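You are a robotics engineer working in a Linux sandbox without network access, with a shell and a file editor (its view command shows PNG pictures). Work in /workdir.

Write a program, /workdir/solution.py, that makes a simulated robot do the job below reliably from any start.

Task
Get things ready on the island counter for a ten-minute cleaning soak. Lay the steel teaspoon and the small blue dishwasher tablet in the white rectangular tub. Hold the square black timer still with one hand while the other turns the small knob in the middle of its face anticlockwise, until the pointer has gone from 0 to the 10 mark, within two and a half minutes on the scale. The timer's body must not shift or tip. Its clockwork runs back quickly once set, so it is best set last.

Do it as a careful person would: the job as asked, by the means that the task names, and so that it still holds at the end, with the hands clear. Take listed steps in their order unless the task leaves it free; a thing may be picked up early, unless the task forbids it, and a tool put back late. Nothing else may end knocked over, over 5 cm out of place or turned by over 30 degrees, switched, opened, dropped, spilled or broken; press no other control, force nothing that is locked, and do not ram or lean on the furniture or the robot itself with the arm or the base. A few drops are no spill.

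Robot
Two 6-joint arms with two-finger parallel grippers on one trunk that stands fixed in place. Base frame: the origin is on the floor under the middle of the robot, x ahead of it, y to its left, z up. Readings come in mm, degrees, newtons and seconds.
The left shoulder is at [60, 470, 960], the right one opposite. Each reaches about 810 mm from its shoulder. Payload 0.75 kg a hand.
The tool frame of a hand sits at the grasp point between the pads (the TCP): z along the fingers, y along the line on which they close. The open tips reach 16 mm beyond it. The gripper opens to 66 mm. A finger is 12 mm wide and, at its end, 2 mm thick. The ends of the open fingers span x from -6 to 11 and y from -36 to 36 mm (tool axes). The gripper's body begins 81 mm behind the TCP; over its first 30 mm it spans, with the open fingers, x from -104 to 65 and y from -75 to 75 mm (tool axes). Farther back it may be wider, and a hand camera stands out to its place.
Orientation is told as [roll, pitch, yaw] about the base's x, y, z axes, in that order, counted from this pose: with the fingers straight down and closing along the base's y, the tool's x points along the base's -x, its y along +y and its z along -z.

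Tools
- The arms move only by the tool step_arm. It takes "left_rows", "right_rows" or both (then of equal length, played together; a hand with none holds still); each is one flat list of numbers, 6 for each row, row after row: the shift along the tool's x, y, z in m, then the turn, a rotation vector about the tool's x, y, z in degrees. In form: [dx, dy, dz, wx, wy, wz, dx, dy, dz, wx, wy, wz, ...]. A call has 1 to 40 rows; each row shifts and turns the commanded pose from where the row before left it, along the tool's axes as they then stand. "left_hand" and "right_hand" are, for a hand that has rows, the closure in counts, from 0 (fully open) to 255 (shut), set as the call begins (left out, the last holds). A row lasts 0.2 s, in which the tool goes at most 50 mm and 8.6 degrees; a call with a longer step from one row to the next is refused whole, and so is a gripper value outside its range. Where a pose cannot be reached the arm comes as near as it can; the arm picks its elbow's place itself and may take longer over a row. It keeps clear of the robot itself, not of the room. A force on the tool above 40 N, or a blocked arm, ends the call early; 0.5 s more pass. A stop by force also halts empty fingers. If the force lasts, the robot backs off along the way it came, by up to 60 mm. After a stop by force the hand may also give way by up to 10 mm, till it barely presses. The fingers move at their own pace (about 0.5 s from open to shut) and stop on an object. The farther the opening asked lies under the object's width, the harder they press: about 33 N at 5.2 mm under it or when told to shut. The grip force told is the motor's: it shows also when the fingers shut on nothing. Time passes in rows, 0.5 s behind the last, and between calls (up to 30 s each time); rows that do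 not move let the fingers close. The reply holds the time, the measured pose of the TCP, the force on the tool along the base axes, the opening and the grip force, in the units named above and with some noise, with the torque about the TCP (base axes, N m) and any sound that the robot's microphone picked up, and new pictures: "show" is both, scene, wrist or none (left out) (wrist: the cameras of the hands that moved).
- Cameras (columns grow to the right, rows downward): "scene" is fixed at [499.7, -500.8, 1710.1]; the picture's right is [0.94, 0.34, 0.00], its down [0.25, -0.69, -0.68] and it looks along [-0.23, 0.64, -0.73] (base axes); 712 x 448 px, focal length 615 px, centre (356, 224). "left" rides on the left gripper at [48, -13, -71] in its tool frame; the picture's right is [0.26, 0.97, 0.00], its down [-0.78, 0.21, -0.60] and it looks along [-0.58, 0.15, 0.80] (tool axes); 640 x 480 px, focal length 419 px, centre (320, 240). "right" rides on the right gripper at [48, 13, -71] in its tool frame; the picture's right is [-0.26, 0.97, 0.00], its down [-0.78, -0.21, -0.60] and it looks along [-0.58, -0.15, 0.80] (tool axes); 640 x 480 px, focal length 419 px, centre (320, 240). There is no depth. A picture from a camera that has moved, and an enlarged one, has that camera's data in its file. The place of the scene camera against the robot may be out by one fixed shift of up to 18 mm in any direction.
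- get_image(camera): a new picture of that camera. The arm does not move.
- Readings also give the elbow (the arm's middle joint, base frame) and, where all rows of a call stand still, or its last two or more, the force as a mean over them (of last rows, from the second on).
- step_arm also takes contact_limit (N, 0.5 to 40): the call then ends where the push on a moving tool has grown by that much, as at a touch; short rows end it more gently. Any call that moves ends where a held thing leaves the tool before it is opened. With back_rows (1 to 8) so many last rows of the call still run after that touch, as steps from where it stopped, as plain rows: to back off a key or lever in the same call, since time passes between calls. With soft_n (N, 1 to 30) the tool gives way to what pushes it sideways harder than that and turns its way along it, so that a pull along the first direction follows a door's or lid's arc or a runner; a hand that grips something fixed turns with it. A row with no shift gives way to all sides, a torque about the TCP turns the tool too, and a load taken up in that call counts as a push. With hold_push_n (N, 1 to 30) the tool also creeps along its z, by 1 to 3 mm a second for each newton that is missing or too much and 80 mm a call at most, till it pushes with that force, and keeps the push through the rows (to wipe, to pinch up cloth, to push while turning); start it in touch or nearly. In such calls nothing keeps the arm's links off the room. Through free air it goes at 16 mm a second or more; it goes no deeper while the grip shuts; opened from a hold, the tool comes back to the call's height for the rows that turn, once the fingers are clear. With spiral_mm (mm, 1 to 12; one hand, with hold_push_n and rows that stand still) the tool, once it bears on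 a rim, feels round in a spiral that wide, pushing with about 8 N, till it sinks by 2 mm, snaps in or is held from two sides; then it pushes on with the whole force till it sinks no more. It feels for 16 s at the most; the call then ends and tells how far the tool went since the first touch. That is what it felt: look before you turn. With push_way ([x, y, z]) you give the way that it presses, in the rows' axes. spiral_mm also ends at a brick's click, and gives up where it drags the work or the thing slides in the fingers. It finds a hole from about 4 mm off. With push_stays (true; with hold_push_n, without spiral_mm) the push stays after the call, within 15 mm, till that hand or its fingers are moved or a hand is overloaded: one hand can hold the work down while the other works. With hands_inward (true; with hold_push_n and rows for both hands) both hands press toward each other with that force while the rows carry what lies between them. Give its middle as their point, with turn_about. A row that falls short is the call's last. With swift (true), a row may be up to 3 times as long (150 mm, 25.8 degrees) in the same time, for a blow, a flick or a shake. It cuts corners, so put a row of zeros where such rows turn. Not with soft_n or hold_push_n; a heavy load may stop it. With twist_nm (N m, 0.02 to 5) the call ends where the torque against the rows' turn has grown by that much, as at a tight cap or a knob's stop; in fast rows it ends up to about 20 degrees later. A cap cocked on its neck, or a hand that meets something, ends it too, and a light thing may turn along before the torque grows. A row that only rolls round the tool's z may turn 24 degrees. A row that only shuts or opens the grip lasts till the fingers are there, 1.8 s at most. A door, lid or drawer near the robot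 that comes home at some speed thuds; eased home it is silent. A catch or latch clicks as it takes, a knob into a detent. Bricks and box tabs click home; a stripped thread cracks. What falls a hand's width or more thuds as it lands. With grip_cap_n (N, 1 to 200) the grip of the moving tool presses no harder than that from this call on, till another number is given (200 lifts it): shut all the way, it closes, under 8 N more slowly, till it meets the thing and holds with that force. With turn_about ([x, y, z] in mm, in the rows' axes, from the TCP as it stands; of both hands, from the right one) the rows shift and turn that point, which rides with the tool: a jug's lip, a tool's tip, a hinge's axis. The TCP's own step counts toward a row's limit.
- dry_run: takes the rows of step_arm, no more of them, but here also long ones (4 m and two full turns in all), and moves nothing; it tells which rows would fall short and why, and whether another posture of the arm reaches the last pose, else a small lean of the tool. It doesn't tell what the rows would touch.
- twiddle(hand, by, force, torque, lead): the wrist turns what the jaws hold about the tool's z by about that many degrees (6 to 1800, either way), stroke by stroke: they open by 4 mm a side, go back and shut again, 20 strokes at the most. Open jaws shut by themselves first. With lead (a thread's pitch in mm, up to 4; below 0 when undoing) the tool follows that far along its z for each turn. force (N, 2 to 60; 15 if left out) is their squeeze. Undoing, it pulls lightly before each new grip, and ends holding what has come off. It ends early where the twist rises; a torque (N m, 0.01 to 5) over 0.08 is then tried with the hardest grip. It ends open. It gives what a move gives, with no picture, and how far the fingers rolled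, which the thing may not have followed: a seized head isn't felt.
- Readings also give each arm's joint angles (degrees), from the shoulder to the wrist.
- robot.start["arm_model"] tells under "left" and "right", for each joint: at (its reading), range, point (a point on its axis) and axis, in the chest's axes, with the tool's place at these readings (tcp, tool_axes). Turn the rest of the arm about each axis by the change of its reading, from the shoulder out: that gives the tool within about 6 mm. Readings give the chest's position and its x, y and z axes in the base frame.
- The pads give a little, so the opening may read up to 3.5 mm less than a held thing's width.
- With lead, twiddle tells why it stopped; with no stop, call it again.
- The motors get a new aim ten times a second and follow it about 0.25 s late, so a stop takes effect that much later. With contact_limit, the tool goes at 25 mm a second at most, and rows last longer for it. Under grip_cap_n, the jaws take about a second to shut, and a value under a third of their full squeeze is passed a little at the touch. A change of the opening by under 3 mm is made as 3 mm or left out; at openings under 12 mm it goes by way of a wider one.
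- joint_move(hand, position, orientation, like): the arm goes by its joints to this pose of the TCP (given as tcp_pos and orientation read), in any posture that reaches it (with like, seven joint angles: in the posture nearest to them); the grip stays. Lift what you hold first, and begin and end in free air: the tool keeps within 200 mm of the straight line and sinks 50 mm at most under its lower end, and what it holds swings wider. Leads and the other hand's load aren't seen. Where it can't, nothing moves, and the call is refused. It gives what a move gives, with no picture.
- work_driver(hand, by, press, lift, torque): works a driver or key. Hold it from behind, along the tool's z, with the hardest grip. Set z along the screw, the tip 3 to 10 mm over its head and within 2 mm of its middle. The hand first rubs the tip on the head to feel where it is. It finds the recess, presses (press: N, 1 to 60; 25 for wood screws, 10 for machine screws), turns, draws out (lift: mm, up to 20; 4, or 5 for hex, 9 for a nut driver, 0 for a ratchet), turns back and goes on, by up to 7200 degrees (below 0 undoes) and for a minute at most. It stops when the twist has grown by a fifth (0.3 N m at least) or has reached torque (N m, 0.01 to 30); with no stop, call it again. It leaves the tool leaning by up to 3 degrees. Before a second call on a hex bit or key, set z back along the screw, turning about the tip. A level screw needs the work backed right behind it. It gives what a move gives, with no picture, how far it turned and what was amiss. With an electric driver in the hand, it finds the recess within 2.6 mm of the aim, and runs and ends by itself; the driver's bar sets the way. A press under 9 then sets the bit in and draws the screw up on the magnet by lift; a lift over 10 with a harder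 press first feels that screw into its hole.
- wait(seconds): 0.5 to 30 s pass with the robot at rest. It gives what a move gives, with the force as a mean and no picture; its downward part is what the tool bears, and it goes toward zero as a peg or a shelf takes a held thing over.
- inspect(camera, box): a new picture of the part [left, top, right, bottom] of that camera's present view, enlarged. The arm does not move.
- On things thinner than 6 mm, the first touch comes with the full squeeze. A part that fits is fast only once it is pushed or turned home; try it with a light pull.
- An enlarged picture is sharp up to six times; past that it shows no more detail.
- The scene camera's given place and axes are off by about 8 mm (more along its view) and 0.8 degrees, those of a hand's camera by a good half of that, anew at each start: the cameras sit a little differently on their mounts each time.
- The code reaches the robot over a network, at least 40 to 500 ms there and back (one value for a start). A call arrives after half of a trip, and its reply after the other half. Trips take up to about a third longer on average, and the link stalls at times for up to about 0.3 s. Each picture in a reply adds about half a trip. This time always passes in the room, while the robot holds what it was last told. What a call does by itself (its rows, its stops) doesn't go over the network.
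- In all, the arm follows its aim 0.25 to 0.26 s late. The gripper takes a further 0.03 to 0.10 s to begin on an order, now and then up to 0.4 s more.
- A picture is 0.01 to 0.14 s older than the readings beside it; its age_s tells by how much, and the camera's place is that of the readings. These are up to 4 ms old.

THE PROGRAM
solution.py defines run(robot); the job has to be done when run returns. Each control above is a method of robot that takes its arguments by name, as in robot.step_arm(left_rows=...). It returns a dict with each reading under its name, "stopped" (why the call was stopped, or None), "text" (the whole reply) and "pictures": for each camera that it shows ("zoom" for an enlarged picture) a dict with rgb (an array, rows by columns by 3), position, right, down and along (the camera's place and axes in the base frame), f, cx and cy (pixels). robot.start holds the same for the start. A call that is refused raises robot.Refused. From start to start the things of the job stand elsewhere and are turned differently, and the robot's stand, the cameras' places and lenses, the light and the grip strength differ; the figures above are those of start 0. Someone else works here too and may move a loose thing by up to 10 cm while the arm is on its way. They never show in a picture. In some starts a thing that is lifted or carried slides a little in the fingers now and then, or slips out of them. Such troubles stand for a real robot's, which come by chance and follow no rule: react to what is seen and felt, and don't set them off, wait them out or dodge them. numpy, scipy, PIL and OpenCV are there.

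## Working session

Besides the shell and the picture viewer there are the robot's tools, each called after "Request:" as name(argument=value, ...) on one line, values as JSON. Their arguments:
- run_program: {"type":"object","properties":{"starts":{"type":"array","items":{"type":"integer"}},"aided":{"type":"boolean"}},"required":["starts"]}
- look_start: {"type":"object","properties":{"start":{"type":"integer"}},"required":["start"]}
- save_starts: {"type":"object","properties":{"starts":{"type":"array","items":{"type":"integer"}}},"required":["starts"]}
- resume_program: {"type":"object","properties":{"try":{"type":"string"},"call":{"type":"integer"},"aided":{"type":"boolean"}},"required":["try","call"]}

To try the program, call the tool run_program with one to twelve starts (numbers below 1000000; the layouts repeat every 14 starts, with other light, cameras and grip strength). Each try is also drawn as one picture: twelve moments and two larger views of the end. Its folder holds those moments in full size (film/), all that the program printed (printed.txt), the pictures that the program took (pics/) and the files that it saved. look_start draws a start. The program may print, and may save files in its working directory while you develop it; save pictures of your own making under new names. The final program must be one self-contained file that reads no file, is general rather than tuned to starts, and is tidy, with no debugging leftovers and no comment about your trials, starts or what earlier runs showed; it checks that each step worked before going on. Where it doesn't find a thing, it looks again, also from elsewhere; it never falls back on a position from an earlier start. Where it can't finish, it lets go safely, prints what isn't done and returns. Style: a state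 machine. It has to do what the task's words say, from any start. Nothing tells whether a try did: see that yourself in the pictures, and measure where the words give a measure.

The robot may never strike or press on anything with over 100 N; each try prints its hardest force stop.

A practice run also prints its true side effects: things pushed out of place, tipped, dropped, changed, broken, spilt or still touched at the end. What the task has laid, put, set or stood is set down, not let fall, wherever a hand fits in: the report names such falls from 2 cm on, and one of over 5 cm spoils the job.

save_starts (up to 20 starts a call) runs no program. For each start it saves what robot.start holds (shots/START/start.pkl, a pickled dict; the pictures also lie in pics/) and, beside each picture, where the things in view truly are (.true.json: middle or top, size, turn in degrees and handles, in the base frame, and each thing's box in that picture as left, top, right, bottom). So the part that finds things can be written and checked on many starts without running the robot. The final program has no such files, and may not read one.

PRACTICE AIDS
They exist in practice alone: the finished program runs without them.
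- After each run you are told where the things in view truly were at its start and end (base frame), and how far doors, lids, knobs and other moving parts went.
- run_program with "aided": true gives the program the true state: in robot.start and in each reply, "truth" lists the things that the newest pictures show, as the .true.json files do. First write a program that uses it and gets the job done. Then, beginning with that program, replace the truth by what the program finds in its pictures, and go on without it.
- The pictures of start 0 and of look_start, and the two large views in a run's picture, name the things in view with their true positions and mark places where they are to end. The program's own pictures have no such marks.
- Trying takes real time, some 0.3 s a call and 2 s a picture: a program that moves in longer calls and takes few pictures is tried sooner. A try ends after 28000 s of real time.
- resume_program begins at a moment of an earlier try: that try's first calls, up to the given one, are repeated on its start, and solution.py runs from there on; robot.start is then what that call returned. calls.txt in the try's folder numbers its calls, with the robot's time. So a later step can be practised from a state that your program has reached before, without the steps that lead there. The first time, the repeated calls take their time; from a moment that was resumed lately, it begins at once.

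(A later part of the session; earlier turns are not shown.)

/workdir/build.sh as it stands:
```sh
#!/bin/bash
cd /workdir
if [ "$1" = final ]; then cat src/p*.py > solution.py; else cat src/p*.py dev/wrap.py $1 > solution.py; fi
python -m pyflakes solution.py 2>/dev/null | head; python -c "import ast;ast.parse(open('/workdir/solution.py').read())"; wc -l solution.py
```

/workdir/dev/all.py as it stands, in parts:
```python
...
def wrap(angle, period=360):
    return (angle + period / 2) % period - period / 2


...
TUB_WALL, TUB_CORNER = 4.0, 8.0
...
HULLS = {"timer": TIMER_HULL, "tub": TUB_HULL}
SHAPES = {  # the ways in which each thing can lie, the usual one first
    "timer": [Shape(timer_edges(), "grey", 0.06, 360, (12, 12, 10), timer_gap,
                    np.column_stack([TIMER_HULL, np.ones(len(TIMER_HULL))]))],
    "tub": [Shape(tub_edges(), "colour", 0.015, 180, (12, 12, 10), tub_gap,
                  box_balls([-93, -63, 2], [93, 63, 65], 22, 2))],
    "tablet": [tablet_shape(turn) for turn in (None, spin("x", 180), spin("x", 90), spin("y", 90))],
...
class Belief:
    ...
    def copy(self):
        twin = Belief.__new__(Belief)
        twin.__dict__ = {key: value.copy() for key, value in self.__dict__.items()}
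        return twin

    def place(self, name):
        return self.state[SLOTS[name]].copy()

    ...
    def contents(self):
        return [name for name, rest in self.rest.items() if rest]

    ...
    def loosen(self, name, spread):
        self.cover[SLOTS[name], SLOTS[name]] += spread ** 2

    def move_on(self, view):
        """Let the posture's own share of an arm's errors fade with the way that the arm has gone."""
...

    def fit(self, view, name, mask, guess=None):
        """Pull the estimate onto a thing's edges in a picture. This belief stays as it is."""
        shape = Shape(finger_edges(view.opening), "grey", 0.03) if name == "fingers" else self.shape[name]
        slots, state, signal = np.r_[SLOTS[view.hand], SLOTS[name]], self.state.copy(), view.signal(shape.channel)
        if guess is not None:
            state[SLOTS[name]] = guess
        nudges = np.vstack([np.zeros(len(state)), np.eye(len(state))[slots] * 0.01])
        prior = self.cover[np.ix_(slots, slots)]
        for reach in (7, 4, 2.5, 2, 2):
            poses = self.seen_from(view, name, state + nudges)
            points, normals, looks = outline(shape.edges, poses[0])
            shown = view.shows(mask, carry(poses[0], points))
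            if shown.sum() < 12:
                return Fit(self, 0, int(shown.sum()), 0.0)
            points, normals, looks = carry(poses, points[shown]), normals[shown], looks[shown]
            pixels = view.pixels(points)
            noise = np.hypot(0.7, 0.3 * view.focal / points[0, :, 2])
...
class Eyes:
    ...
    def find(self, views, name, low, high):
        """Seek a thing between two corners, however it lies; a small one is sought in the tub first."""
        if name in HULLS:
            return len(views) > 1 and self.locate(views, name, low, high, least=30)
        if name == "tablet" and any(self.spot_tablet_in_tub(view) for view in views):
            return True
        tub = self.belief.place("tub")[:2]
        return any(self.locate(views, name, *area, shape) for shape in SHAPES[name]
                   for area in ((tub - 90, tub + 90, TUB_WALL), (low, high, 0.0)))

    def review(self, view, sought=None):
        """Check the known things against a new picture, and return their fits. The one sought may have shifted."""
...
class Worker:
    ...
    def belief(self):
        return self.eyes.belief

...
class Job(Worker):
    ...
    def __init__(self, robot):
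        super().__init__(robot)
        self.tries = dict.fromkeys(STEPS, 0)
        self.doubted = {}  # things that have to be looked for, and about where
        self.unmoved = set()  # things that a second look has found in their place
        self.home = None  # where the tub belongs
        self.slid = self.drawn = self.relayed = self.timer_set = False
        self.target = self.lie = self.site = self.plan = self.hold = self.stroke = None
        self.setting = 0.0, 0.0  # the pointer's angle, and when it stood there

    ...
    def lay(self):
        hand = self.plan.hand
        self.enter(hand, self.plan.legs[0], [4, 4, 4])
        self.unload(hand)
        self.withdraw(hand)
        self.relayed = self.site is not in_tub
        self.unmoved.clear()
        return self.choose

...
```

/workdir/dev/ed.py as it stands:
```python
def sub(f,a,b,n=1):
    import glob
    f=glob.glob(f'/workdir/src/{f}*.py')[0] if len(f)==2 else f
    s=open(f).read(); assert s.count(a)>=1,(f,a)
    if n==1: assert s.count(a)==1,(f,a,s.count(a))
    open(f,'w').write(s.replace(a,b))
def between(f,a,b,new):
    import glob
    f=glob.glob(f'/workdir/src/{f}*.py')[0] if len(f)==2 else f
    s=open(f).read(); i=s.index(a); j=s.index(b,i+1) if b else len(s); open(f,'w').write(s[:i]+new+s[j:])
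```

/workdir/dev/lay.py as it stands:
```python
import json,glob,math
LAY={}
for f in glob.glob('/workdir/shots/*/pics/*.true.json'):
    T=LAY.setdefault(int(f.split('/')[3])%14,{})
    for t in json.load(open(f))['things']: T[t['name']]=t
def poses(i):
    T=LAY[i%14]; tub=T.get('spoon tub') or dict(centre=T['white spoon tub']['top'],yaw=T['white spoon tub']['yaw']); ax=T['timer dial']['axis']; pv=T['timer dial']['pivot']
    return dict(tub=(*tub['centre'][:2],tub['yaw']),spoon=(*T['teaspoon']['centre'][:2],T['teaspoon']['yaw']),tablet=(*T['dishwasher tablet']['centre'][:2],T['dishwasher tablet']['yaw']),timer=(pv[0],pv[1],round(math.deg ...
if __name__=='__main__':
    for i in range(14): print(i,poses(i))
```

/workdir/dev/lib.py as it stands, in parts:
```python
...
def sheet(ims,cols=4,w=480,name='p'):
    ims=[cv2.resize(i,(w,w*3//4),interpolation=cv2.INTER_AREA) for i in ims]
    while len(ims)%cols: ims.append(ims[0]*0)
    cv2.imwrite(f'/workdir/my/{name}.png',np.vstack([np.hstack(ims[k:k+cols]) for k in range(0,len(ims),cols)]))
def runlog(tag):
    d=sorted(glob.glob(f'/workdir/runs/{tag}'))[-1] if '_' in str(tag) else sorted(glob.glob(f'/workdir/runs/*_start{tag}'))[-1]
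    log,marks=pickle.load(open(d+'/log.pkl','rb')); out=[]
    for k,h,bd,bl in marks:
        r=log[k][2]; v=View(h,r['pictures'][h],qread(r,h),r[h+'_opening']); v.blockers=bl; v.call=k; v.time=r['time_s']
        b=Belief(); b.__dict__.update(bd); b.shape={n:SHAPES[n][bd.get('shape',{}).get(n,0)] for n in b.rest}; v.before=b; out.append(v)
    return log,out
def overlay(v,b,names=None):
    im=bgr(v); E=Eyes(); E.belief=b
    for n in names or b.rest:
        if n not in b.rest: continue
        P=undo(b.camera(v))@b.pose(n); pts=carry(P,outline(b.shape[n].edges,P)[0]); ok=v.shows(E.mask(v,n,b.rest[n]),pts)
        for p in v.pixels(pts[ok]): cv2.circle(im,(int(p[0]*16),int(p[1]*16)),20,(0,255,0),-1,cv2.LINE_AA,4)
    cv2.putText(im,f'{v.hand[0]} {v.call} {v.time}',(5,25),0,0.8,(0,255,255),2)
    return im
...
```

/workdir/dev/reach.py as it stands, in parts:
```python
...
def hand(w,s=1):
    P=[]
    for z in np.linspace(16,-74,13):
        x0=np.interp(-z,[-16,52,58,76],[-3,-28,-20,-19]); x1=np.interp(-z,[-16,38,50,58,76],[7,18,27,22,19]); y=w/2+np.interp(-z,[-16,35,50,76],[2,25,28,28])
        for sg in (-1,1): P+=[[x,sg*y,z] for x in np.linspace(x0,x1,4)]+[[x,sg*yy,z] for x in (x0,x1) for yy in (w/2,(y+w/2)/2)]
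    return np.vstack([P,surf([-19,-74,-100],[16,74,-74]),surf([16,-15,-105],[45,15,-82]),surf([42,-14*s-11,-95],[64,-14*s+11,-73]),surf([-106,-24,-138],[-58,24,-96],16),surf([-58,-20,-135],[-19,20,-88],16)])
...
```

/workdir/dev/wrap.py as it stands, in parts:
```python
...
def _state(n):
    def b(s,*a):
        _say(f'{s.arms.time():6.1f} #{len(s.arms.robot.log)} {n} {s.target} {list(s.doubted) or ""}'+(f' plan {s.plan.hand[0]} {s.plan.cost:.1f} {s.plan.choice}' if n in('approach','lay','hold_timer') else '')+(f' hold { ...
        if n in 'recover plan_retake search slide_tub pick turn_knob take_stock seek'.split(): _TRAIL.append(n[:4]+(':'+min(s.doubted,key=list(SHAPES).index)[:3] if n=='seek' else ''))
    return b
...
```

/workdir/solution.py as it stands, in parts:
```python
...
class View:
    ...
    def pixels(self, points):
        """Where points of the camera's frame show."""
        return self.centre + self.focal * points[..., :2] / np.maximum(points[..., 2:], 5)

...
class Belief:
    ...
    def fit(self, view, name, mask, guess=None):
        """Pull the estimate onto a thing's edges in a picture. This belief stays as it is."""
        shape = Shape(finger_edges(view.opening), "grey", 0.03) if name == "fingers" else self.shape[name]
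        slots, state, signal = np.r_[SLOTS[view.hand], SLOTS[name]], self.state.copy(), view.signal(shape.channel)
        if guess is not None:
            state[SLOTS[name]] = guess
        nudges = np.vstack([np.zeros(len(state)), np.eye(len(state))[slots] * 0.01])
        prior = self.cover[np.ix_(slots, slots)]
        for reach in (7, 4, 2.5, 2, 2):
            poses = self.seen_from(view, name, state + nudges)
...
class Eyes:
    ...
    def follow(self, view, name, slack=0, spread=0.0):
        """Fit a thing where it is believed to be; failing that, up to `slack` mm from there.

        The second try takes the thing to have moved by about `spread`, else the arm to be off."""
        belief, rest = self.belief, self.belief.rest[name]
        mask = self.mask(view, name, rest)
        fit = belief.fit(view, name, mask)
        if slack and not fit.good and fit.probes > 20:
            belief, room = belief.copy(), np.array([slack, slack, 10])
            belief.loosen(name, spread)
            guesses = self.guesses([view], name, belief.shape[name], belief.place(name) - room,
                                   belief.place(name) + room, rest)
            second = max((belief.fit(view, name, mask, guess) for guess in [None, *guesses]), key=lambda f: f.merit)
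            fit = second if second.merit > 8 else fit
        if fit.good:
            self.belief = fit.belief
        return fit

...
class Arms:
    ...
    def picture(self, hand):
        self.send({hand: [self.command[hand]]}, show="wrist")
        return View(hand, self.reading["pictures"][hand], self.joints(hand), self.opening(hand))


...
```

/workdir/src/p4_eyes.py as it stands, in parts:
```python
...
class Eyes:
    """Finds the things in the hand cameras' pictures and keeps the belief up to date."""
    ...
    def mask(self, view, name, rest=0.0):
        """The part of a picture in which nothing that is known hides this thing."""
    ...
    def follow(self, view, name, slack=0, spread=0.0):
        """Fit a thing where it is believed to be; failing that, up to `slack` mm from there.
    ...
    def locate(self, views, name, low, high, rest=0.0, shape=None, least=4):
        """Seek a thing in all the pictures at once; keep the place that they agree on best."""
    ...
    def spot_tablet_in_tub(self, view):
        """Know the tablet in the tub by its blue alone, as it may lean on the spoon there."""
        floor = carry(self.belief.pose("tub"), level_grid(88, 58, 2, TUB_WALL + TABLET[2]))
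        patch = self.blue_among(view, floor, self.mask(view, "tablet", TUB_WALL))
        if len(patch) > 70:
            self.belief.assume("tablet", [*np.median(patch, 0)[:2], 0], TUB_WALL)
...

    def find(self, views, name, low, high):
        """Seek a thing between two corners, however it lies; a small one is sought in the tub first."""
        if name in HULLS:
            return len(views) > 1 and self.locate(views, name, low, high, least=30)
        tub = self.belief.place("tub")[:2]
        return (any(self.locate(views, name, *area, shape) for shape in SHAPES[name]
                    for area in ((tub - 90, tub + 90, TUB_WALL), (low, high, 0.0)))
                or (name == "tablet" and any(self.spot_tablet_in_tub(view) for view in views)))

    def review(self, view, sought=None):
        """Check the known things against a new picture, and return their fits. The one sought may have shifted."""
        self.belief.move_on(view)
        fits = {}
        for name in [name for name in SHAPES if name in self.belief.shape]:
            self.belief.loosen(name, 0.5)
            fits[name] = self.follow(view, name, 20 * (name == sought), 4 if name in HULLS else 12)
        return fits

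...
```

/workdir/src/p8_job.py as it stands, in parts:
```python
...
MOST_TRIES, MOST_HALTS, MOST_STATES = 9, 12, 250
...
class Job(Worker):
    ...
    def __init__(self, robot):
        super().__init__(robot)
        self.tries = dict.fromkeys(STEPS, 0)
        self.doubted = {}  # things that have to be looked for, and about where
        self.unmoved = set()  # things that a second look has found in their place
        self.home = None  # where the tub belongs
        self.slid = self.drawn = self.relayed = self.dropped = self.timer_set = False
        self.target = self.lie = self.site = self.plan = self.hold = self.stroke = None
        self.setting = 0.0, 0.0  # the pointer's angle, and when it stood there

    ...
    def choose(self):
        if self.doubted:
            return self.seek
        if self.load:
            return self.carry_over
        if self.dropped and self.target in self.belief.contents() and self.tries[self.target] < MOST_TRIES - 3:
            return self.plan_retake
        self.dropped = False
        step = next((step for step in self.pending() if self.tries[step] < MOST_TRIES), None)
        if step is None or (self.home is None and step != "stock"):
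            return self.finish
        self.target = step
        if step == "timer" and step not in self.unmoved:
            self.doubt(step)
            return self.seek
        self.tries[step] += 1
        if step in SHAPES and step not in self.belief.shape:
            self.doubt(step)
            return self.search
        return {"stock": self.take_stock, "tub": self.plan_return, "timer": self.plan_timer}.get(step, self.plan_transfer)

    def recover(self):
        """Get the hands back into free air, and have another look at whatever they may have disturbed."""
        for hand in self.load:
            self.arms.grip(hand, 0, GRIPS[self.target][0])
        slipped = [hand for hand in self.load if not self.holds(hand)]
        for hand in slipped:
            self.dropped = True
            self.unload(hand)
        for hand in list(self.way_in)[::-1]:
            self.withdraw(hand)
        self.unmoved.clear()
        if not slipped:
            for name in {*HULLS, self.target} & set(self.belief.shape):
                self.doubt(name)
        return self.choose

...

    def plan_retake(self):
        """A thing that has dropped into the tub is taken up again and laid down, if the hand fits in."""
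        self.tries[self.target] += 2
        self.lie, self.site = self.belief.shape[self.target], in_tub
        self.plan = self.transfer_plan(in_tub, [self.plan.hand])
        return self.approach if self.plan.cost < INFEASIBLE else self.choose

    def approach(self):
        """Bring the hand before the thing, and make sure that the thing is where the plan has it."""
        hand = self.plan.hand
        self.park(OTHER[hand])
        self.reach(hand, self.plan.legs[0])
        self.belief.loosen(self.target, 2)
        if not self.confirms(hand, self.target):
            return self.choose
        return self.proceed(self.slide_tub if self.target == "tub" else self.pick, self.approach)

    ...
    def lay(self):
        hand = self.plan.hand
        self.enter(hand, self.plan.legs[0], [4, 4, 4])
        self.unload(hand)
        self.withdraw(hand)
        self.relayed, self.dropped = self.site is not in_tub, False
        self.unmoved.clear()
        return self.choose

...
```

Request:
run_program(starts=[28,30,32,36,37,39,41,43])

```text
start 28: the program ran to its end; ended at 269 s after 97 calls; force stops 0; side effects: teaspoon was dropped, not set down; dish tab was dropped, not set down; teaspoon was let fall 8 cm into its place; dishwasher tablet was let fall 7 cm into its place; picture: runs/022_start28/film.png
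truly, at the start (base frame, mm): teaspoon middle [331.0, 124.0, 956.0], turned 27.0 degrees; white spoon tub top [490.0, 120.0, 954.0], turned 0.0 degrees; dishwasher tablet middle [343.0, 34.0, 958.0], turned -3.0 degrees; visual timer middle [465.0, -91.0, 1048.0], turned -87.0 degrees; timer dial middle [421.0, -94.0, 1048.0], turned to 0.0 degrees (shut 0.0, open 330.0); spoon tub middle [490.0, 120.0, 984.0], turned 0.0 degrees; muffin cup middle [410.0, 104.0, 801.0], turned -180.0 degrees; muffin cup middle [510.0, 103.0, 801.0], turned -180.0 degrees
truly, at the end (base frame, mm): teaspoon middle [499.0, 111.0, 960.0], turned 20.0 degrees; white spoon tub top [490.0, 120.0, 954.0], turned 0.0 degrees; dishwasher tablet middle [453.0, 142.0, 962.0], turned 90.0 degrees; visual timer middle [464.0, -92.0, 1048.0], turned -86.0 degrees; timer dial middle [420.0, -94.0, 1048.0], turned to 59.1 degrees (shut 0.0, open 330.0); spoon tub middle [490.0, 120.0, 984.0], turned 0.0 degrees; muffin cup middle [410.0, 104.0, 801.0], turned -180.0 degrees; muffin cup middle [510.0, 103.0, 801.0], turned -180.0 degrees; island baking cupboard top drawer middle [610.0, 93.0, 811.0], slid to 0.0 (shut 0.0, open 225.0); muffin cup middle [609.0, 103.0, 801.0], turned -180.0 degrees; muffin cup middle [709.0, 105.0, 801.0], turned -180.0 degrees
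truly, parts that move: timer dial turns from 0 (shut) to 330 (open) degrees: 0 at the start, 0 to 68.6 on the way, 59.1 at the end; island baking cupboard top drawer slides from 0 (shut) to 225 (open) mm: 0 at the start, 0 to 0 on the way, 0 at the end
Halted: fake slip
Halted: fake slip
The spoon and the tablet are in the tub, and the timer is set.
take pick <drop spoon> reco seek:spo plan pick seek:spo pick <drop tablet> reco seek:tab plan pick seek:tab seek:tim turn cpu 35 calls 98

start 30: the program ran to its end; ended at 315 s after 104 calls; force stops 0; side effects: teaspoon was dropped, not set down; dish tab was dropped, not set down; teaspoon was let fall 9 cm into its place; dishwasher tablet was let fall 7 cm into its place; picture: runs/022_start30/film.png
truly, at the start (base frame, mm): teaspoon middle [410.0, 192.0, 956.0], turned -93.0 degrees; dishwasher tablet middle [369.0, 71.0, 958.0], turned 2.0 degrees; visual timer middle [510.0, 3.0, 1048.0], turned -5.0 degrees; timer dial middle [506.0, -41.0, 1048.0], turned to 0.0 degrees (shut 0.0, open 330.0); spoon tub middle [609.0, 200.0, 984.0], turned 98.0 degrees
truly, at the end (base frame, mm): visual timer middle [510.0, 3.0, 1048.0], turned -5.0 degrees; timer dial middle [506.0, -41.0, 1048.0], turned to 57.5 degrees (shut 0.0, open 330.0); spoon tub middle [609.0, 200.0, 984.0], turned 98.0 degrees
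truly, parts that move: timer dial turns from 0 (shut) to 330 (open) degrees: 0 at the start, 0 to 67.5 on the way, 57.5 at the end; island baking cupboard top drawer slides from 0 (shut) to 225 (open) mm: 0 at the start, 0 to 0 on the way, 0 at the end
Halted: fake slip
Halted: fake slip
The spoon and the tablet are in the tub, and the timer is set.
take pick <drop spoon> reco seek:spo plan pick seek:spo pick <drop tablet> reco seek:tab plan pick seek:tab seek:tim turn cpu 44 calls 105

start 32: the program ran to its end; ended at 270 s after 83 calls; force stops 0; side effects: teaspoon was dropped, not set down; dish tab was dropped, not set down; teaspoon was let fall 6 cm into its place; dishwasher tablet was let fall 9 cm into its place; picture: runs/022_start32/film.png
truly, at the start (base frame, mm): teaspoon middle [380.0, 180.0, 955.0], turned 0.0 degrees; white spoon tub top [658.0, 195.0, 954.0], turned 163.0 degrees; dishwasher tablet middle [396.0, 237.0, 958.0], turned -3.0 degrees; visual timer middle [403.0, 36.0, 1048.0], turned 47.0 degrees; timer dial middle [435.0, 5.0, 1048.0], turned to 0.0 degrees (shut 0.0, open 330.0); spoon tub middle [658.0, 195.0, 984.0], turned 163.0 degrees
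truly, at the end (base frame, mm): teaspoon middle [659.0, 217.0, 960.0], turned -13.0 degrees; white spoon tub top [658.0, 195.0, 954.0], turned 163.0 degrees; dishwasher tablet middle [604.0, 195.0, 962.0], turned 31.0 degrees; visual timer middle [403.0, 34.0, 1048.0], turned 47.0 degrees; timer dial middle [435.0, 3.0, 1048.0], turned to 59.0 degrees (shut 0.0, open 330.0); spoon tub middle [658.0, 195.0, 984.0], turned 163.0 degrees
truly, parts that move: timer dial turns from 0 (shut) to 330 (open) degrees: 0 at the start, 0 to 68.8 on the way, 59 at the end
Halted: fake slip
Halted: fake slip
The spoon and the tablet are in the tub, and the timer is set.
take pick <drop spoon> reco seek:spo plan pick seek:spo pick <drop tablet> reco seek:tab plan plan plan seek:tim turn cpu 95 calls 84

start 36: the program ran to its end; ended at 425 s after 106 calls; force stops 0; side effects: teaspoon was dropped, not set down; dish tab was dropped, not set down; teaspoon was let fall 9 cm into its place; dishwasher tablet was let fall 9 cm into its place; picture: runs/022_start36/film.png
truly, at the start (base frame, mm): teaspoon middle [376.0, 9.0, 956.0], turned -57.0 degrees; white spoon tub top [663.0, 137.0, 954.0], turned 8.0 degrees; dishwasher tablet middle [372.0, 138.0, 958.0], turned 31.0 degrees; visual timer middle [535.0, -103.0, 1048.0], turned 2.0 degrees; timer dial middle [536.0, -147.0, 1048.0], turned to 0.0 degrees (shut 0.0, open 330.0); spoon tub middle [663.0, 137.0, 984.0], turned 8.0 degrees
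truly, at the end (base frame, mm): teaspoon middle [661.0, 141.0, 960.0], turned -1.0 degrees; white spoon tub top [661.0, 135.0, 954.0], turned 7.0 degrees; dishwasher tablet middle [621.0, 114.0, 962.0], turned 51.0 degrees; visual timer middle [536.0, -102.0, 1048.0], turned 2.0 degrees; timer dial middle [538.0, -147.0, 1048.0], turned to 56.7 degrees (shut 0.0, open 330.0); spoon tub middle [661.0, 135.0, 984.0], turned 7.0 degrees
truly, parts that move: timer dial turns from 0 (shut) to 330 (open) degrees: 0 at the start, 0 to 68.4 on the way, 56.7 at the end
Halted: fake slip
Halted: fake slip
The spoon and the tablet are in the tub, and the timer is set.
take pick <drop spoon> reco seek:spo plan plan plan slid seek:tub pick <drop tablet> reco seek:tab plan plan slid seek:tub seek:tim seek:tim seek:tim turn cpu 149 calls 107

start 37: the program ran to its end; ended at 294 s after 98 calls; force stops 0; side effects: teaspoon was dropped, not set down; dish tab was dropped, not set down; teaspoon was let fall 8 cm into its place; dishwasher tablet was let fall 8 cm into its place; picture: runs/022_start37/film.png
truly, at the start (base frame, mm): teaspoon middle [470.0, 162.0, 956.0], turned -79.0 degrees; white spoon tub top [636.0, 287.0, 954.0], turned -81.0 degrees; dishwasher tablet middle [493.0, 19.0, 958.0], turned -161.0 degrees; visual timer middle [622.0, 21.0, 1048.0], turned -53.0 degrees; timer dial middle [586.0, -5.0, 1048.0], turned to 0.0 degrees (shut 0.0, open 330.0); spoon tub middle [636.0, 287.0, 984.0], turned -81.0 degrees
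truly, at the end (base frame, mm): teaspoon middle [637.0, 286.0, 960.0], turned -67.0 degrees; white spoon tub top [637.0, 286.0, 954.0], turned -81.0 degrees; dishwasher tablet middle [657.0, 323.0, 962.0], turned -160.0 degrees; visual timer middle [621.0, 21.0, 1048.0], turned -53.0 degrees; timer dial middle [586.0, -6.0, 1048.0], turned to 58.2 degrees (shut 0.0, open 330.0); spoon tub middle [637.0, 286.0, 984.0], turned -81.0 degrees
truly, parts that move: timer dial turns from 0 (shut) to 330 (open) degrees: 0 at the start, 0 to 68.3 on the way, 58.2 at the end; island baking cupboard top drawer slides from 0 (shut) to 225 (open) mm: 0 at the start, 0 to 0 on the way, 0 at the end
Halted: fake slip
Halted: fake slip
The spoon and the tablet are in the tub, and the timer is set.
take pick <drop spoon> reco seek:spo plan pick seek:spo pick <drop tablet> reco seek:tab plan pick seek:tab seek:tim turn cpu 34 calls 99

start 39: the program ran to its end; ended at 272 s after 82 calls; force stops 0; side effects: teaspoon was dropped, not set down; dish tab was dropped, not set down; teaspoon was let fall 9 cm into its place; dishwasher tablet was let fall 9 cm into its place; picture: runs/022_start39/film.png
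truly, at the start (base frame, mm): teaspoon middle [492.0, 294.0, 956.0], turned -27.0 degrees; white spoon tub top [686.0, 257.0, 954.0], turned -173.0 degrees; dishwasher tablet middle [542.0, 181.0, 958.0], turned -128.0 degrees; visual timer middle [472.0, 69.0, 1048.0], turned -7.0 degrees; timer dial middle [467.0, 25.0, 1048.0], turned to 0.0 degrees (shut 0.0, open 330.0); spoon tub middle [686.0, 257.0, 984.0], turned -173.0 degrees
truly, at the end (base frame, mm): teaspoon middle [680.0, 267.0, 960.0], turned 4.0 degrees; white spoon tub top [686.0, 257.0, 954.0], turned -173.0 degrees; dishwasher tablet middle [617.0, 243.0, 964.0], turned -88.0 degrees; visual timer middle [473.0, 71.0, 1048.0], turned -6.0 degrees; timer dial middle [469.0, 26.0, 1048.0], turned to 58.4 degrees (shut 0.0, open 330.0); spoon tub middle [686.0, 257.0, 984.0], turned -173.0 degrees
truly, parts that move: timer dial turns from 0 (shut) to 330 (open) degrees: 0 at the start, 0 to 68.1 on the way, 58.4 at the end; island baking cupboard top drawer slides from 0 (shut) to 225 (open) mm: 0 at the start, 0 to 0 on the way, 0 at the end
Halted: fake slip
Halted: fake slip
The spoon and the tablet are in the tub, and the timer is set.
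take pick <drop spoon> reco seek:spo plan pick seek:spo pick <drop tablet> reco seek:tab plan plan plan seek:tim turn cpu 95 calls 83

start 41: the program ran to its end; ended at 369 s after 97 calls; force stops 0; side effects: teaspoon was dropped, not set down; dish tab was dropped, not set down; teaspoon was let fall 7 cm into its place; dishwasher tablet was let fall 9 cm into its place; picture: runs/022_start41/film.png
truly, at the start (base frame, mm): teaspoon middle [331.0, -88.0, 955.0], turned 5.0 degrees; white spoon tub top [560.0, 115.0, 954.0], turned -106.0 degrees; dishwasher tablet middle [431.0, 38.0, 958.0], turned 21.0 degrees; visual timer middle [499.0, -86.0, 1048.0], turned -151.0 degrees; timer dial middle [478.0, -47.0, 1048.0], turned to 0.0 degrees (shut 0.0, open 330.0); spoon tub middle [560.0, 115.0, 984.0], turned -106.0 degrees
truly, at the end (base frame, mm): teaspoon middle [568.0, 109.0, 960.0], turned -111.0 degrees; white spoon tub top [560.0, 116.0, 954.0], turned -106.0 degrees; dishwasher tablet middle [572.0, 178.0, 962.0], turned -140.0 degrees; visual timer middle [499.0, -86.0, 1048.0], turned -152.0 degrees; timer dial middle [478.0, -46.0, 1048.0], turned to 58.2 degrees (shut 0.0, open 330.0); spoon tub middle [560.0, 116.0, 984.0], turned -106.0 degrees; island baking cupboard top drawer middle [610.0, 93.0, 811.0], slid to 0.0 (shut 0.0, open 225.0)
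truly, parts that move: timer dial turns from 0 (shut) to 330 (open) degrees: 0 at the start, 0 to 68.5 on the way, 58.2 at the end; island baking cupboard top drawer slides from 0 (shut) to 225 (open) mm: 0 at the start, 0 to 0 on the way, 0 at the end
Halted: fake slip
Halted: fake slip
The spoon and the tablet are in the tub, and the timer is set.
take seek:spo pick <drop spoon> reco seek:spo plan pick seek:spo pick <drop tablet> reco seek:tab plan plan plan seek:tim turn cpu 122 calls 98

start 43: the program ran to its end; ended at 409 s after 120 calls; force stops 0; side effects: teaspoon was dropped, not set down; dish tab was dropped, not set down; teaspoon was let fall 8 cm into its place; dishwasher tablet was let fall 8 cm into its place; picture: runs/022_start43/film.png
truly, at the start (base frame, mm): teaspoon middle [380.0, 30.0, 955.0], turned 0.0 degrees; white spoon tub top [666.0, 64.0, 954.0], turned 94.0 degrees; dishwasher tablet middle [431.0, 110.0, 958.0], turned -5.0 degrees; visual timer middle [410.0, -105.0, 1048.0], turned 126.0 degrees; timer dial middle [446.0, -79.0, 1048.0], turned to 0.0 degrees (shut 0.0, open 330.0); spoon tub middle [666.0, 64.0, 984.0], turned 94.0 degrees
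truly, at the end (base frame, mm): teaspoon middle [674.0, 69.0, 960.0], turned -69.0 degrees; white spoon tub top [661.0, 66.0, 954.0], turned 93.0 degrees; dishwasher tablet middle [637.0, 3.0, 972.0], turned -99.0 degrees; visual timer middle [411.0, -105.0, 1048.0], turned 125.0 degrees; timer dial middle [447.0, -80.0, 1048.0], turned to 58.1 degrees (shut 0.0, open 330.0); spoon tub middle [661.0, 66.0, 984.0], turned 93.0 degrees; island baking cupboard top drawer middle [660.0, 93.0, 811.0], slid to 0.0 (shut 0.0, open 225.0)
truly, parts that move: timer dial turns from 0 (shut) to 330 (open) degrees: 0 at the start, 0 to 68.3 on the way, 58.1 at the end; island baking cupboard top drawer slides from 0 (shut) to 225 (open) mm: 0 at the start, 0 to 0 on the way, 0 at the end
Halted: fake slip
Halted: fake slip
The spoon and the tablet are in the tub, and the timer is set.
take slid seek:tub pick <drop spoon> reco seek:spo plan pick seek:spo pick <drop tablet> reco seek:tab plan plan plan slid seek:tub seek:tim turn turn cpu 121 calls 121
```

```bash
cd /workdir/dev && export OMP_NUM_THREADS=1 OPENBLAS_NUM_THREADS=1 && python - <<'EOF'
from ed import *
between('p4','        tub = self.belief.place("tub")[:2]\n        return (any(','    def review(','''        if name == "tablet" and any(self.spot_tablet_in_tub(view) for view in views):
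            return True
        tub = self.belief.place("tub")[:2]
        return any(self.locate(views, name, *area, shape) for shape in SHAPES[name]
                   for area in ((tub - 90, tub + 90, TUB_WALL), (low, high, 0.0)))

''')
sub('p8','''        if self.dropped and self.target in self.belief.contents() and self.tries[self.target] < MOST_TRIES - 3:
            return self.plan_retake
        self.dropped = False
''','')
sub('p8','self.relayed = self.dropped = self.timer_set','self.relayed = self.timer_set')
sub('p8','''            self.dropped = True
''','')
between('p8','    def plan_retake(','    def approach(','')
sub('p8','self.relayed, self.dropped = self.site is not in_tub, False','self.relayed = self.site is not in_tub')
sub('/workdir/dev/wrap.py','plan_retake ','',n=2)
EOF
grep -n "dropped\|retake" ../src/*; cat /tmp/map.txt | tail -4; cut -c1-200 ../runs/022_start36/trace.txt | tail -32
```

```text
550     0 l72    4  r72    4  r72    4  r72    4  r42   34    noturn    noturn    noturn  l42   34  l72    4  l72    4  l72    4  
620  -180 r72p 707  r72    7  r72    7  r72p 763  r42p 999    noturn    noturn    noturn    noturn    noturn  r24p 999  r72p 999  
620  -100 r72   12  r72    5  r72    4  r72   14  r42p 511    noturn    noturn    noturn    noturn  l42   26  l72    4  l72    4  
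620     0 l72    4  r72    5  r72    4  r72    5  r32p  74    noturn    noturn    noturn  l32p  84  l72    5  l72    4  l72    5  
 316.9 #75 seek timer ['timer']
     look r 66.0 timer:116/133*[ 0.8 -0.4  0.1] tub:255/260*[-0.7 -0.3 -0.2] tablet:24/24 spoon:29/56
     found timer [ 529.4 -120.9  271. ] 0.0 0 moved [ 0.8 -0.4  0.1]
 332.2 #79 plan_timer timer 
 332.2 #79 hold_timer timer  plan r 2.0 [41.2  0.1  6.3] hold 8.1 [101.2  -7.9 -12.1   2.    0. ] 72
     look r 46.1 timer:13/84
 353.6 #83 seek timer ['timer']
     look r 66.0 timer:163/168*[0.4 0.1 0. ] tub:256/260*[-0.2 -0.2  0. ] tablet:23/24 spoon:32/54
     found timer [ 529.8 -120.8  271. ] 0.0 0 moved [0.4 0.1 0. ]
 368.3 #87 plan_timer timer 
 368.3 #87 hold_timer timer  plan r 2.0 [42.5  0.1  6. ] hold 8.1 [101.1  -7.8 -12.1   1.3   0. ] 72
     look r 46.1 timer:78/85*[ 0.5 -0.  -0. ]
     look l 66.0 timer:50/50*[-0.1  1.  -0.6] tub:35/45
       glided l 3 [-3.3 -0.2  1.2] [  -4   25 -113   50    2  -58] 394.5
       glided l 1 [-4.  -0.5  1.1] [ -4  15 -93  20  -8 -28] 396.5
       glided l 1 [-6.9 -1.3  0.3] [   6    5 -113   10   -8  -28] 398.4
       glided l 1 [-0.6  0.8  1.4] [-14   5 -23  10  -8  12] 400.5
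     entered [-0.6  0.8  1.4] dz 0.7
     grip 48.5
 402.8 #97 turn_knob timer 
     look r 46.1 timer:79/84*[-0.3 -0.6  0.9]
     pointer -0.3
       glided r 2 [-1.  -0.4 -0.5] [-10  32 -71 -30  32  26] 407.0
     entered [-1.  -0.4 -0.5] dz 0.4
     grip 23.1
 418.0 #103 check_pointer timer 
     look r 46.1 timer:78/85*[ 0.5  0.7 -0.5]
     pointer 62.2
 419.1 #104 let_go timer 
     look r 46.1 timer:79/87*[-0.2 -0.1  0. ]
     pointer 57.0
 424.5 #107 finish timer 
```

```bash
cd /workdir/dev && export OMP_NUM_THREADS=1 OPENBLAS_NUM_THREADS=1 && cat > t16.py <<'EOF'
from lib import *
log,V=runlog('022_start36'); ims=[]
for v in V:
    if v.call in (82,90,91):
        for sp in (4,12):
            E=Eyes(); E.belief=v.before.copy(); E.belief.move_on(v); E.belief.loosen('timer',.5); b=E.belief.place('timer'); f=E.follow(v,'timer',20,sp)
            print(v.call,v.hand,sp,f.hits,f.probes,round(f.surprise,1),f.good,E.belief.place('timer')-b,v.joints,log[v.call][2]['pictures'][v.hand].get('age_s'))
        ims.append(overlay(v,v.before))
sheet(ims,2,640)
EOF
python t16.py; cd ..; grep -n "look r\|look l" runs/022_start36/trace.txt | head -0
```

```text
82 right 4 13 84 1.6 False [0. 0. 0.] [  5.2  34.9  77.9  91.1  88.6 -65.5] 0.021
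82 right 12 13 84 1.6 False [0. 0. 0.] [  5.2  34.9  77.9  91.1  88.6 -65.5] 0.021
90 right 4 78 85 8.0 True [ 0.5 -0.  -0. ] [  5.1  34.6  78.6  91.5  88.3 -66.6] 0.038
90 right 12 78 85 8.0 True [ 0.5 -0.  -0. ] [  5.1  34.6  78.6  91.5  88.3 -66.6] 0.038
91 left 4 50 50 4.3 True [-0.1  1.  -0.6] [  79.    49.9   58.1 -103.2   69.3  110. ] 0.037
91 left 12 50 50 4.3 True [-0.1  1.  -0.6] [  79.    49.9   58.1 -103.2   69.3  110. ] 0.037
```

View /workdir/my/p.png

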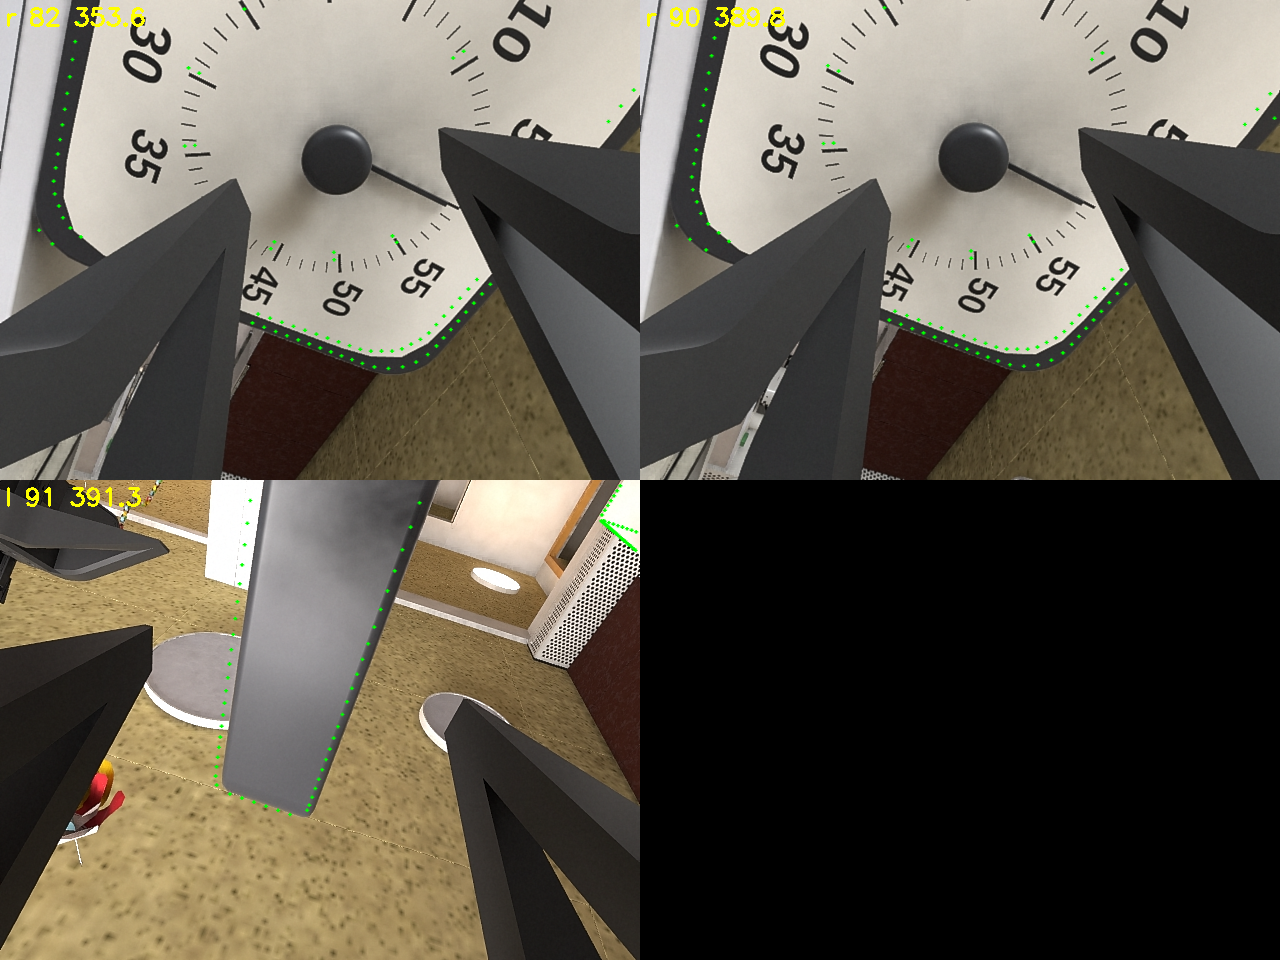

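```bash
cd /workdir/dev && export OMP_NUM_THREADS=1 OPENBLAS_NUM_THREADS=1 && python - <<'EOF'
from ed import *
sub('p3','def fit(self, view, name, mask, guess=None):','def fit(self, view, name, mask, guess=None, reaches=(7, 4, 2.5, 2, 2)):')
sub('p3','for reach in (7, 4, 2.5, 2, 2):','for reach in reaches:')
EOF
cat > t17.py <<'EOF'
from lib import *
from multiprocessing import Pool
cv2.setNumThreads(1)
def one(tag):
    out=[]; n=0
    try: log,V=runlog(tag)
    except Exception as e: return f'{tag} skip',0
    tr=open(f'/workdir/runs/{tag}/trace.txt').read()
    if 'FAULT move' in tr: return '',0
    for v in V[8:]:
        E=Eyes(); E.belief=v.before.copy(); E.belief.move_on(v)
        for name in HULLS:
            if name not in E.belief.shape: continue
            E.belief.loosen(name,.5); m=E.mask(v,name); f=E.belief.fit(v,name,m); n+=f.probes>=30
            if not f.good and f.probes>=30:
                g=E.belief.fit(v,name,m,None,(14,9,6,4,2.5,2,2))
                out.append(f'{tag} {v.call} {v.hand[0]} {name} {f.hits}/{f.probes} s{f.surprise:.0f} -> {g.hits}/{g.probes} s{g.surprise:.0f} {"GOOD" if g.good and g.merit>6 else ""} {g.belief.place(name)-E.belief.place(name)}')
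            elif f.good: E.belief=f.belief
    return '\n'.join(out),n
tags=[d.split('/')[-1] for d in sorted(glob.glob('/workdir/runs/01[6-9]_*')+glob.glob('/workdir/runs/02*_*'))]; N=0
with Pool(2) as p:
    for o,n in p.imap(one,tags):
        N+=n
        if o: print(o,flush=True)
print(N)
EOF
timeout 570 python t17.py
```

```text
016_start25 57 l tub 24/137 s4 -> 24/137 s4  [-0.1 -0.2  0.1]
016_start48 37 l tub 114/164 s4 -> 109/164 s3  [-0.2  0.5  0.7]
016_start48 66 l tub 153/215 s1 -> 174/215 s1 GOOD [-0.7 -0.4  0.3]
017_start57 74 l timer 71/100 s1 -> 72/100 s1  [-0.2 -0.4 -0.3]
017_start60 30 r timer 19/34 s1 -> 19/34 s1  [-0.7  0.5  0.3]
017_start60 35 l tub 121/192 s5 -> 106/195 s5  [-1.2  0.8 -0.3]
017_start60 38 l timer 7/57 s1 -> 41/63 s38  [-4.4  0.2  0.3]
017_start60 40 l timer 1/65 s1 -> 30/54 s26  [-3.9  2.7  0. ]
017_start60 42 l timer 51/86 s7 -> 51/86 s7  [-1.6 -0.5 -0.3]
017_start60 55 l tub 86/125 s2 -> 86/125 s2  [-0.3 -0.3  1.1]
017_start60 58 l timer 18/100 s6 -> 56/100 s45  [-3.2  0.7  0.2]
017_start60 60 l timer 21/63 s2 -> 49/61 s42  [-4.1  1.7 -0.1]
017_start60 62 l timer 59/100 s5 -> 59/100 s5  [-1.2 -0.4 -0.7]
017_start60 62 l tub 181/259 s6 -> 181/259 s6  [0.7 0.  0.9]
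017_start60 70 l tub 1/49 s0 -> 1/49 s0  [ 0.  -0.1 -0.1]
017_start60 73 l tub 47/67 s2 -> 47/69 s5  [-1.6 -1.4  1.4]
017_start60 75 l tub 35/55 s2 -> 44/54 s3  [-0.3  1.8 -0.6]
017_start60 78 l tub 10/49 s2 -> 10/47 s3  [1.9 0.4 0.2]
017_start60 81 l tub 85/123 s3 -> 109/124 s9 GOOD [-0.1 -4.4 -0.2]
017_start60 84 l tub 12/49 s3 -> 24/49 s15  [ 0.3 -3.   0.4]
017_start60 90 l tub 65/87 s8 -> 47/78 s34  [-2.7  0.4  0.3]
017_start60 92 l tub 47/95 s10 -> 79/118 s30  [ 2.6  0.7 -0.4]
017_start60 99 l tub 54/141 s6 -> 117/136 s36  [1.1 6.2 1.8]
017_start60 101 l tub 60/116 s1 -> 86/92 s28  [-2.6 -2.9 -0.4]
017_start60 105 l tub 44/65 s13 -> 44/65 s13  [ 1.6 -0.6  0.2]
017_start60 111 r tub 91/147 s1 -> 87/145 s6  [ 1.5 -0.5 -0.1]
017_start60 113 r tub 127/198 s1 -> 190/210 s41  [ 4.5 -0.3 -0. ]
017_start60 115 r tub 61/61 s27 -> 61/61 s27  [ 2.4 -1.2  0.2]
017_start60 118 l timer 14/35 s5 -> 14/35 s5  [-3.4  1.   1.8]
017_start60 121 l timer 33/59 s9 -> 33/48 s14  [-4.9  2.  -2. ]
017_start60 123 l timer 36/48 s13 -> 38/49 s13  [-6.5  0.7  0.4]
017_start60 125 l timer 25/51 s3 -> 31/51 s8  [-4.2 -2.7 -0.1]
017_start60 125 l tub 117/251 s3 -> 140/257 s37  [ 2. -1.  0.]
017_start60 129 l tub 99/120 s27 -> 85/123 s36  [-3.7 -1.2 -0.7]
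017_start60 139 l tub 50/166 s6 -> 166/174 s46  [-0.  -4.6 -1.1]
017_start60 146 l timer 18/63 s11 -> 21/63 s10  [-0.5  1.1 -0.5]
017_start60 156 l timer 3/64 s0 -> 12/64 s14  [-0.5  1.3 -1. ]
017_start60 165 l timer 2/63 s0 -> 10/62 s13  [-0.8  1.  -1. ]
017_start60 170 r timer 70/100 s1 -> 70/100 s1  [ 0.3 -0.4  0.1]
017_start60 178 l timer 3/65 s0 -> 12/65 s16  [-0.5  1.3 -1.3]
017_start60 182 r timer 71/100 s0 -> 71/100 s0  [ 0.2 -0.2  0.1]
017_start60 189 l timer 5/64 s0 -> 14/63 s17  [-0.8  1.5 -1. ]
017_start60 195 r timer 37/71 s12 -> 65/71 s35  [ 2.5 -1.  -3. ]
017_start60 202 r timer 16/44 s4 -> 44/44 s21  [ 2.7  0.1 -2.3]
017_start61 113 r tub 38/99 s4 -> 38/99 s4  [ 0.2 -0.2  0.1]
017_start64 45 l tub 123/185 s4 -> 180/184 s0 GOOD [ 0.2  2.4 -0.3]
017_start64 77 l tub 37/53 s10 -> 36/52 s10  [ 0.4 -1.1 -0.5]
017_start67 56 l tub 21/139 s2 -> 23/139 s3  [-0.2  0.2 -0.2]
017_start69 63 r tub 39/76 s6 -> 38/76 s7  [-0.   0.3  0. ]
018_start60 56 l timer 40/68 s3 -> 40/68 s3  [-0.2  0.1  0. ]
018_start61 118 r tub 36/95 s3 -> 36/95 s3  [ 0.3 -0.1  0.2]
019_start73 83 l timer 74/114 s4 -> 74/114 s4  [ 0.  -0.3  1. ]
019_start77 skip
019_start80 skip
019_start83 skip
020_start77 114 l tub 120/197 s3 -> 120/197 s3  [ 0.3 -0.5 -0.2]
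022_start32 69 l timer 23/62 s3 -> 23/62 s3  [-0.1  0.7  0.2]
022_start36 74 r timer 22/85 s2 -> 25/85 s9  [1.4 1.7 0.6]
022_start36 82 r timer 13/84 s2 -> 77/82 s11 GOOD [0.5 0.  0.1]
022_start36 91 l tub 35/45 s5 -> 35/45 s5  [ 0.4 -1.  -0.4]
022_start37 29 l tub 37/41 s13 -> 39/43 s15  [-1.1 -0.1  2.4]
022_start37 34 l tub 113/113 s30 -> 113/113 s30  [-0.9  0.7 -2.8]
022_start41 82 r tub 38/76 s4 -> 37/76 s4  [-0.   0.1 -0. ]
022_start43 33 l tub 113/180 s1 -> 160/174 s1 GOOD [-3.9  0.7  0.7]
022_start43 90 l timer 64/100 s0 -> 64/100 s0  [-0.8 -0.2  0.1]
800
```

```bash
cd /workdir/dev && export OMP_NUM_THREADS=1 OPENBLAS_NUM_THREADS=1 && python - <<'EOF'
from ed import *
sub('p4','''            second = max((belief.fit(view, name, mask, guess) for guess in [None, *guesses]), key=lambda f: f.merit)
''','''            fits = [belief.fit(view, name, mask, guess) for guess in [None, *guesses]]
            fits.append(belief.fit(view, name, mask, reaches=(14, 9, 6, 4, 2.5, 2, 2)))
            second = max(fits, key=lambda each: each.merit)
''')
sub('p3','''"""Pull the estimate onto a thing's edges in a picture. This belief stays as it is."""''','''"""Pull the estimate onto a thing's edges in a picture, sought within fewer and fewer pixels.

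        This belief stays as it is."""''')
EOF
python t16.py; cd .. && ./build.sh final && awk 'length>120{print FILENAME": "FNR": "length}' src/*.py; python -m pyflakes solution.py; python -m pycodestyle --max-line-length=120 solution.py 2>&1 | head
```

```text
82 right 4 13 84 1.6 False [0. 0. 0.] [  5.2  34.9  77.9  91.1  88.6 -65.5] 0.021
82 right 12 13 84 1.6 False [0. 0. 0.] [  5.2  34.9  77.9  91.1  88.6 -65.5] 0.021
90 right 4 78 85 8.0 True [ 0.5 -0.  -0. ] [  5.1  34.6  78.6  91.5  88.3 -66.6] 0.038
90 right 12 78 85 8.0 True [ 0.5 -0.  -0. ] [  5.1  34.6  78.6  91.5  88.3 -66.6] 0.038
91 left 4 50 50 4.3 True [-0.1  1.  -0.6] [  79.    49.9   58.1 -103.2   69.3  110. ] 0.037
91 left 12 50 50 4.3 True [-0.1  1.  -0.6] [  79.    49.9   58.1 -103.2   69.3  110. ] 0.037
2003 solution.py
src/p4_eyes.py: 244: 122
src/p4_eyes.py: 250: 126
src/p5_plan.py: 29: 125
src/p5_plan.py: 30: 121
src/p5_plan.py: 124: 124
src/p5_plan.py: 264: 121
src/p5_plan.py: 275: 122
src/p5_plan.py: 321: 121
src/p5_plan.py: 323: 132
src/p5_plan.py: 331: 121
src/p8_job.py: 5: 124
src/p8_job.py: 53: 128
src/p8_job.py: 71: 122
src/p8_job.py: 94: 125
src/p8_job.py: 100: 127
src/p8_job.py: 141: 124
src/p8_job.py: 274: 124
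python3.13: No module named pycodestyle
python3.13: No module named pyflakes
```

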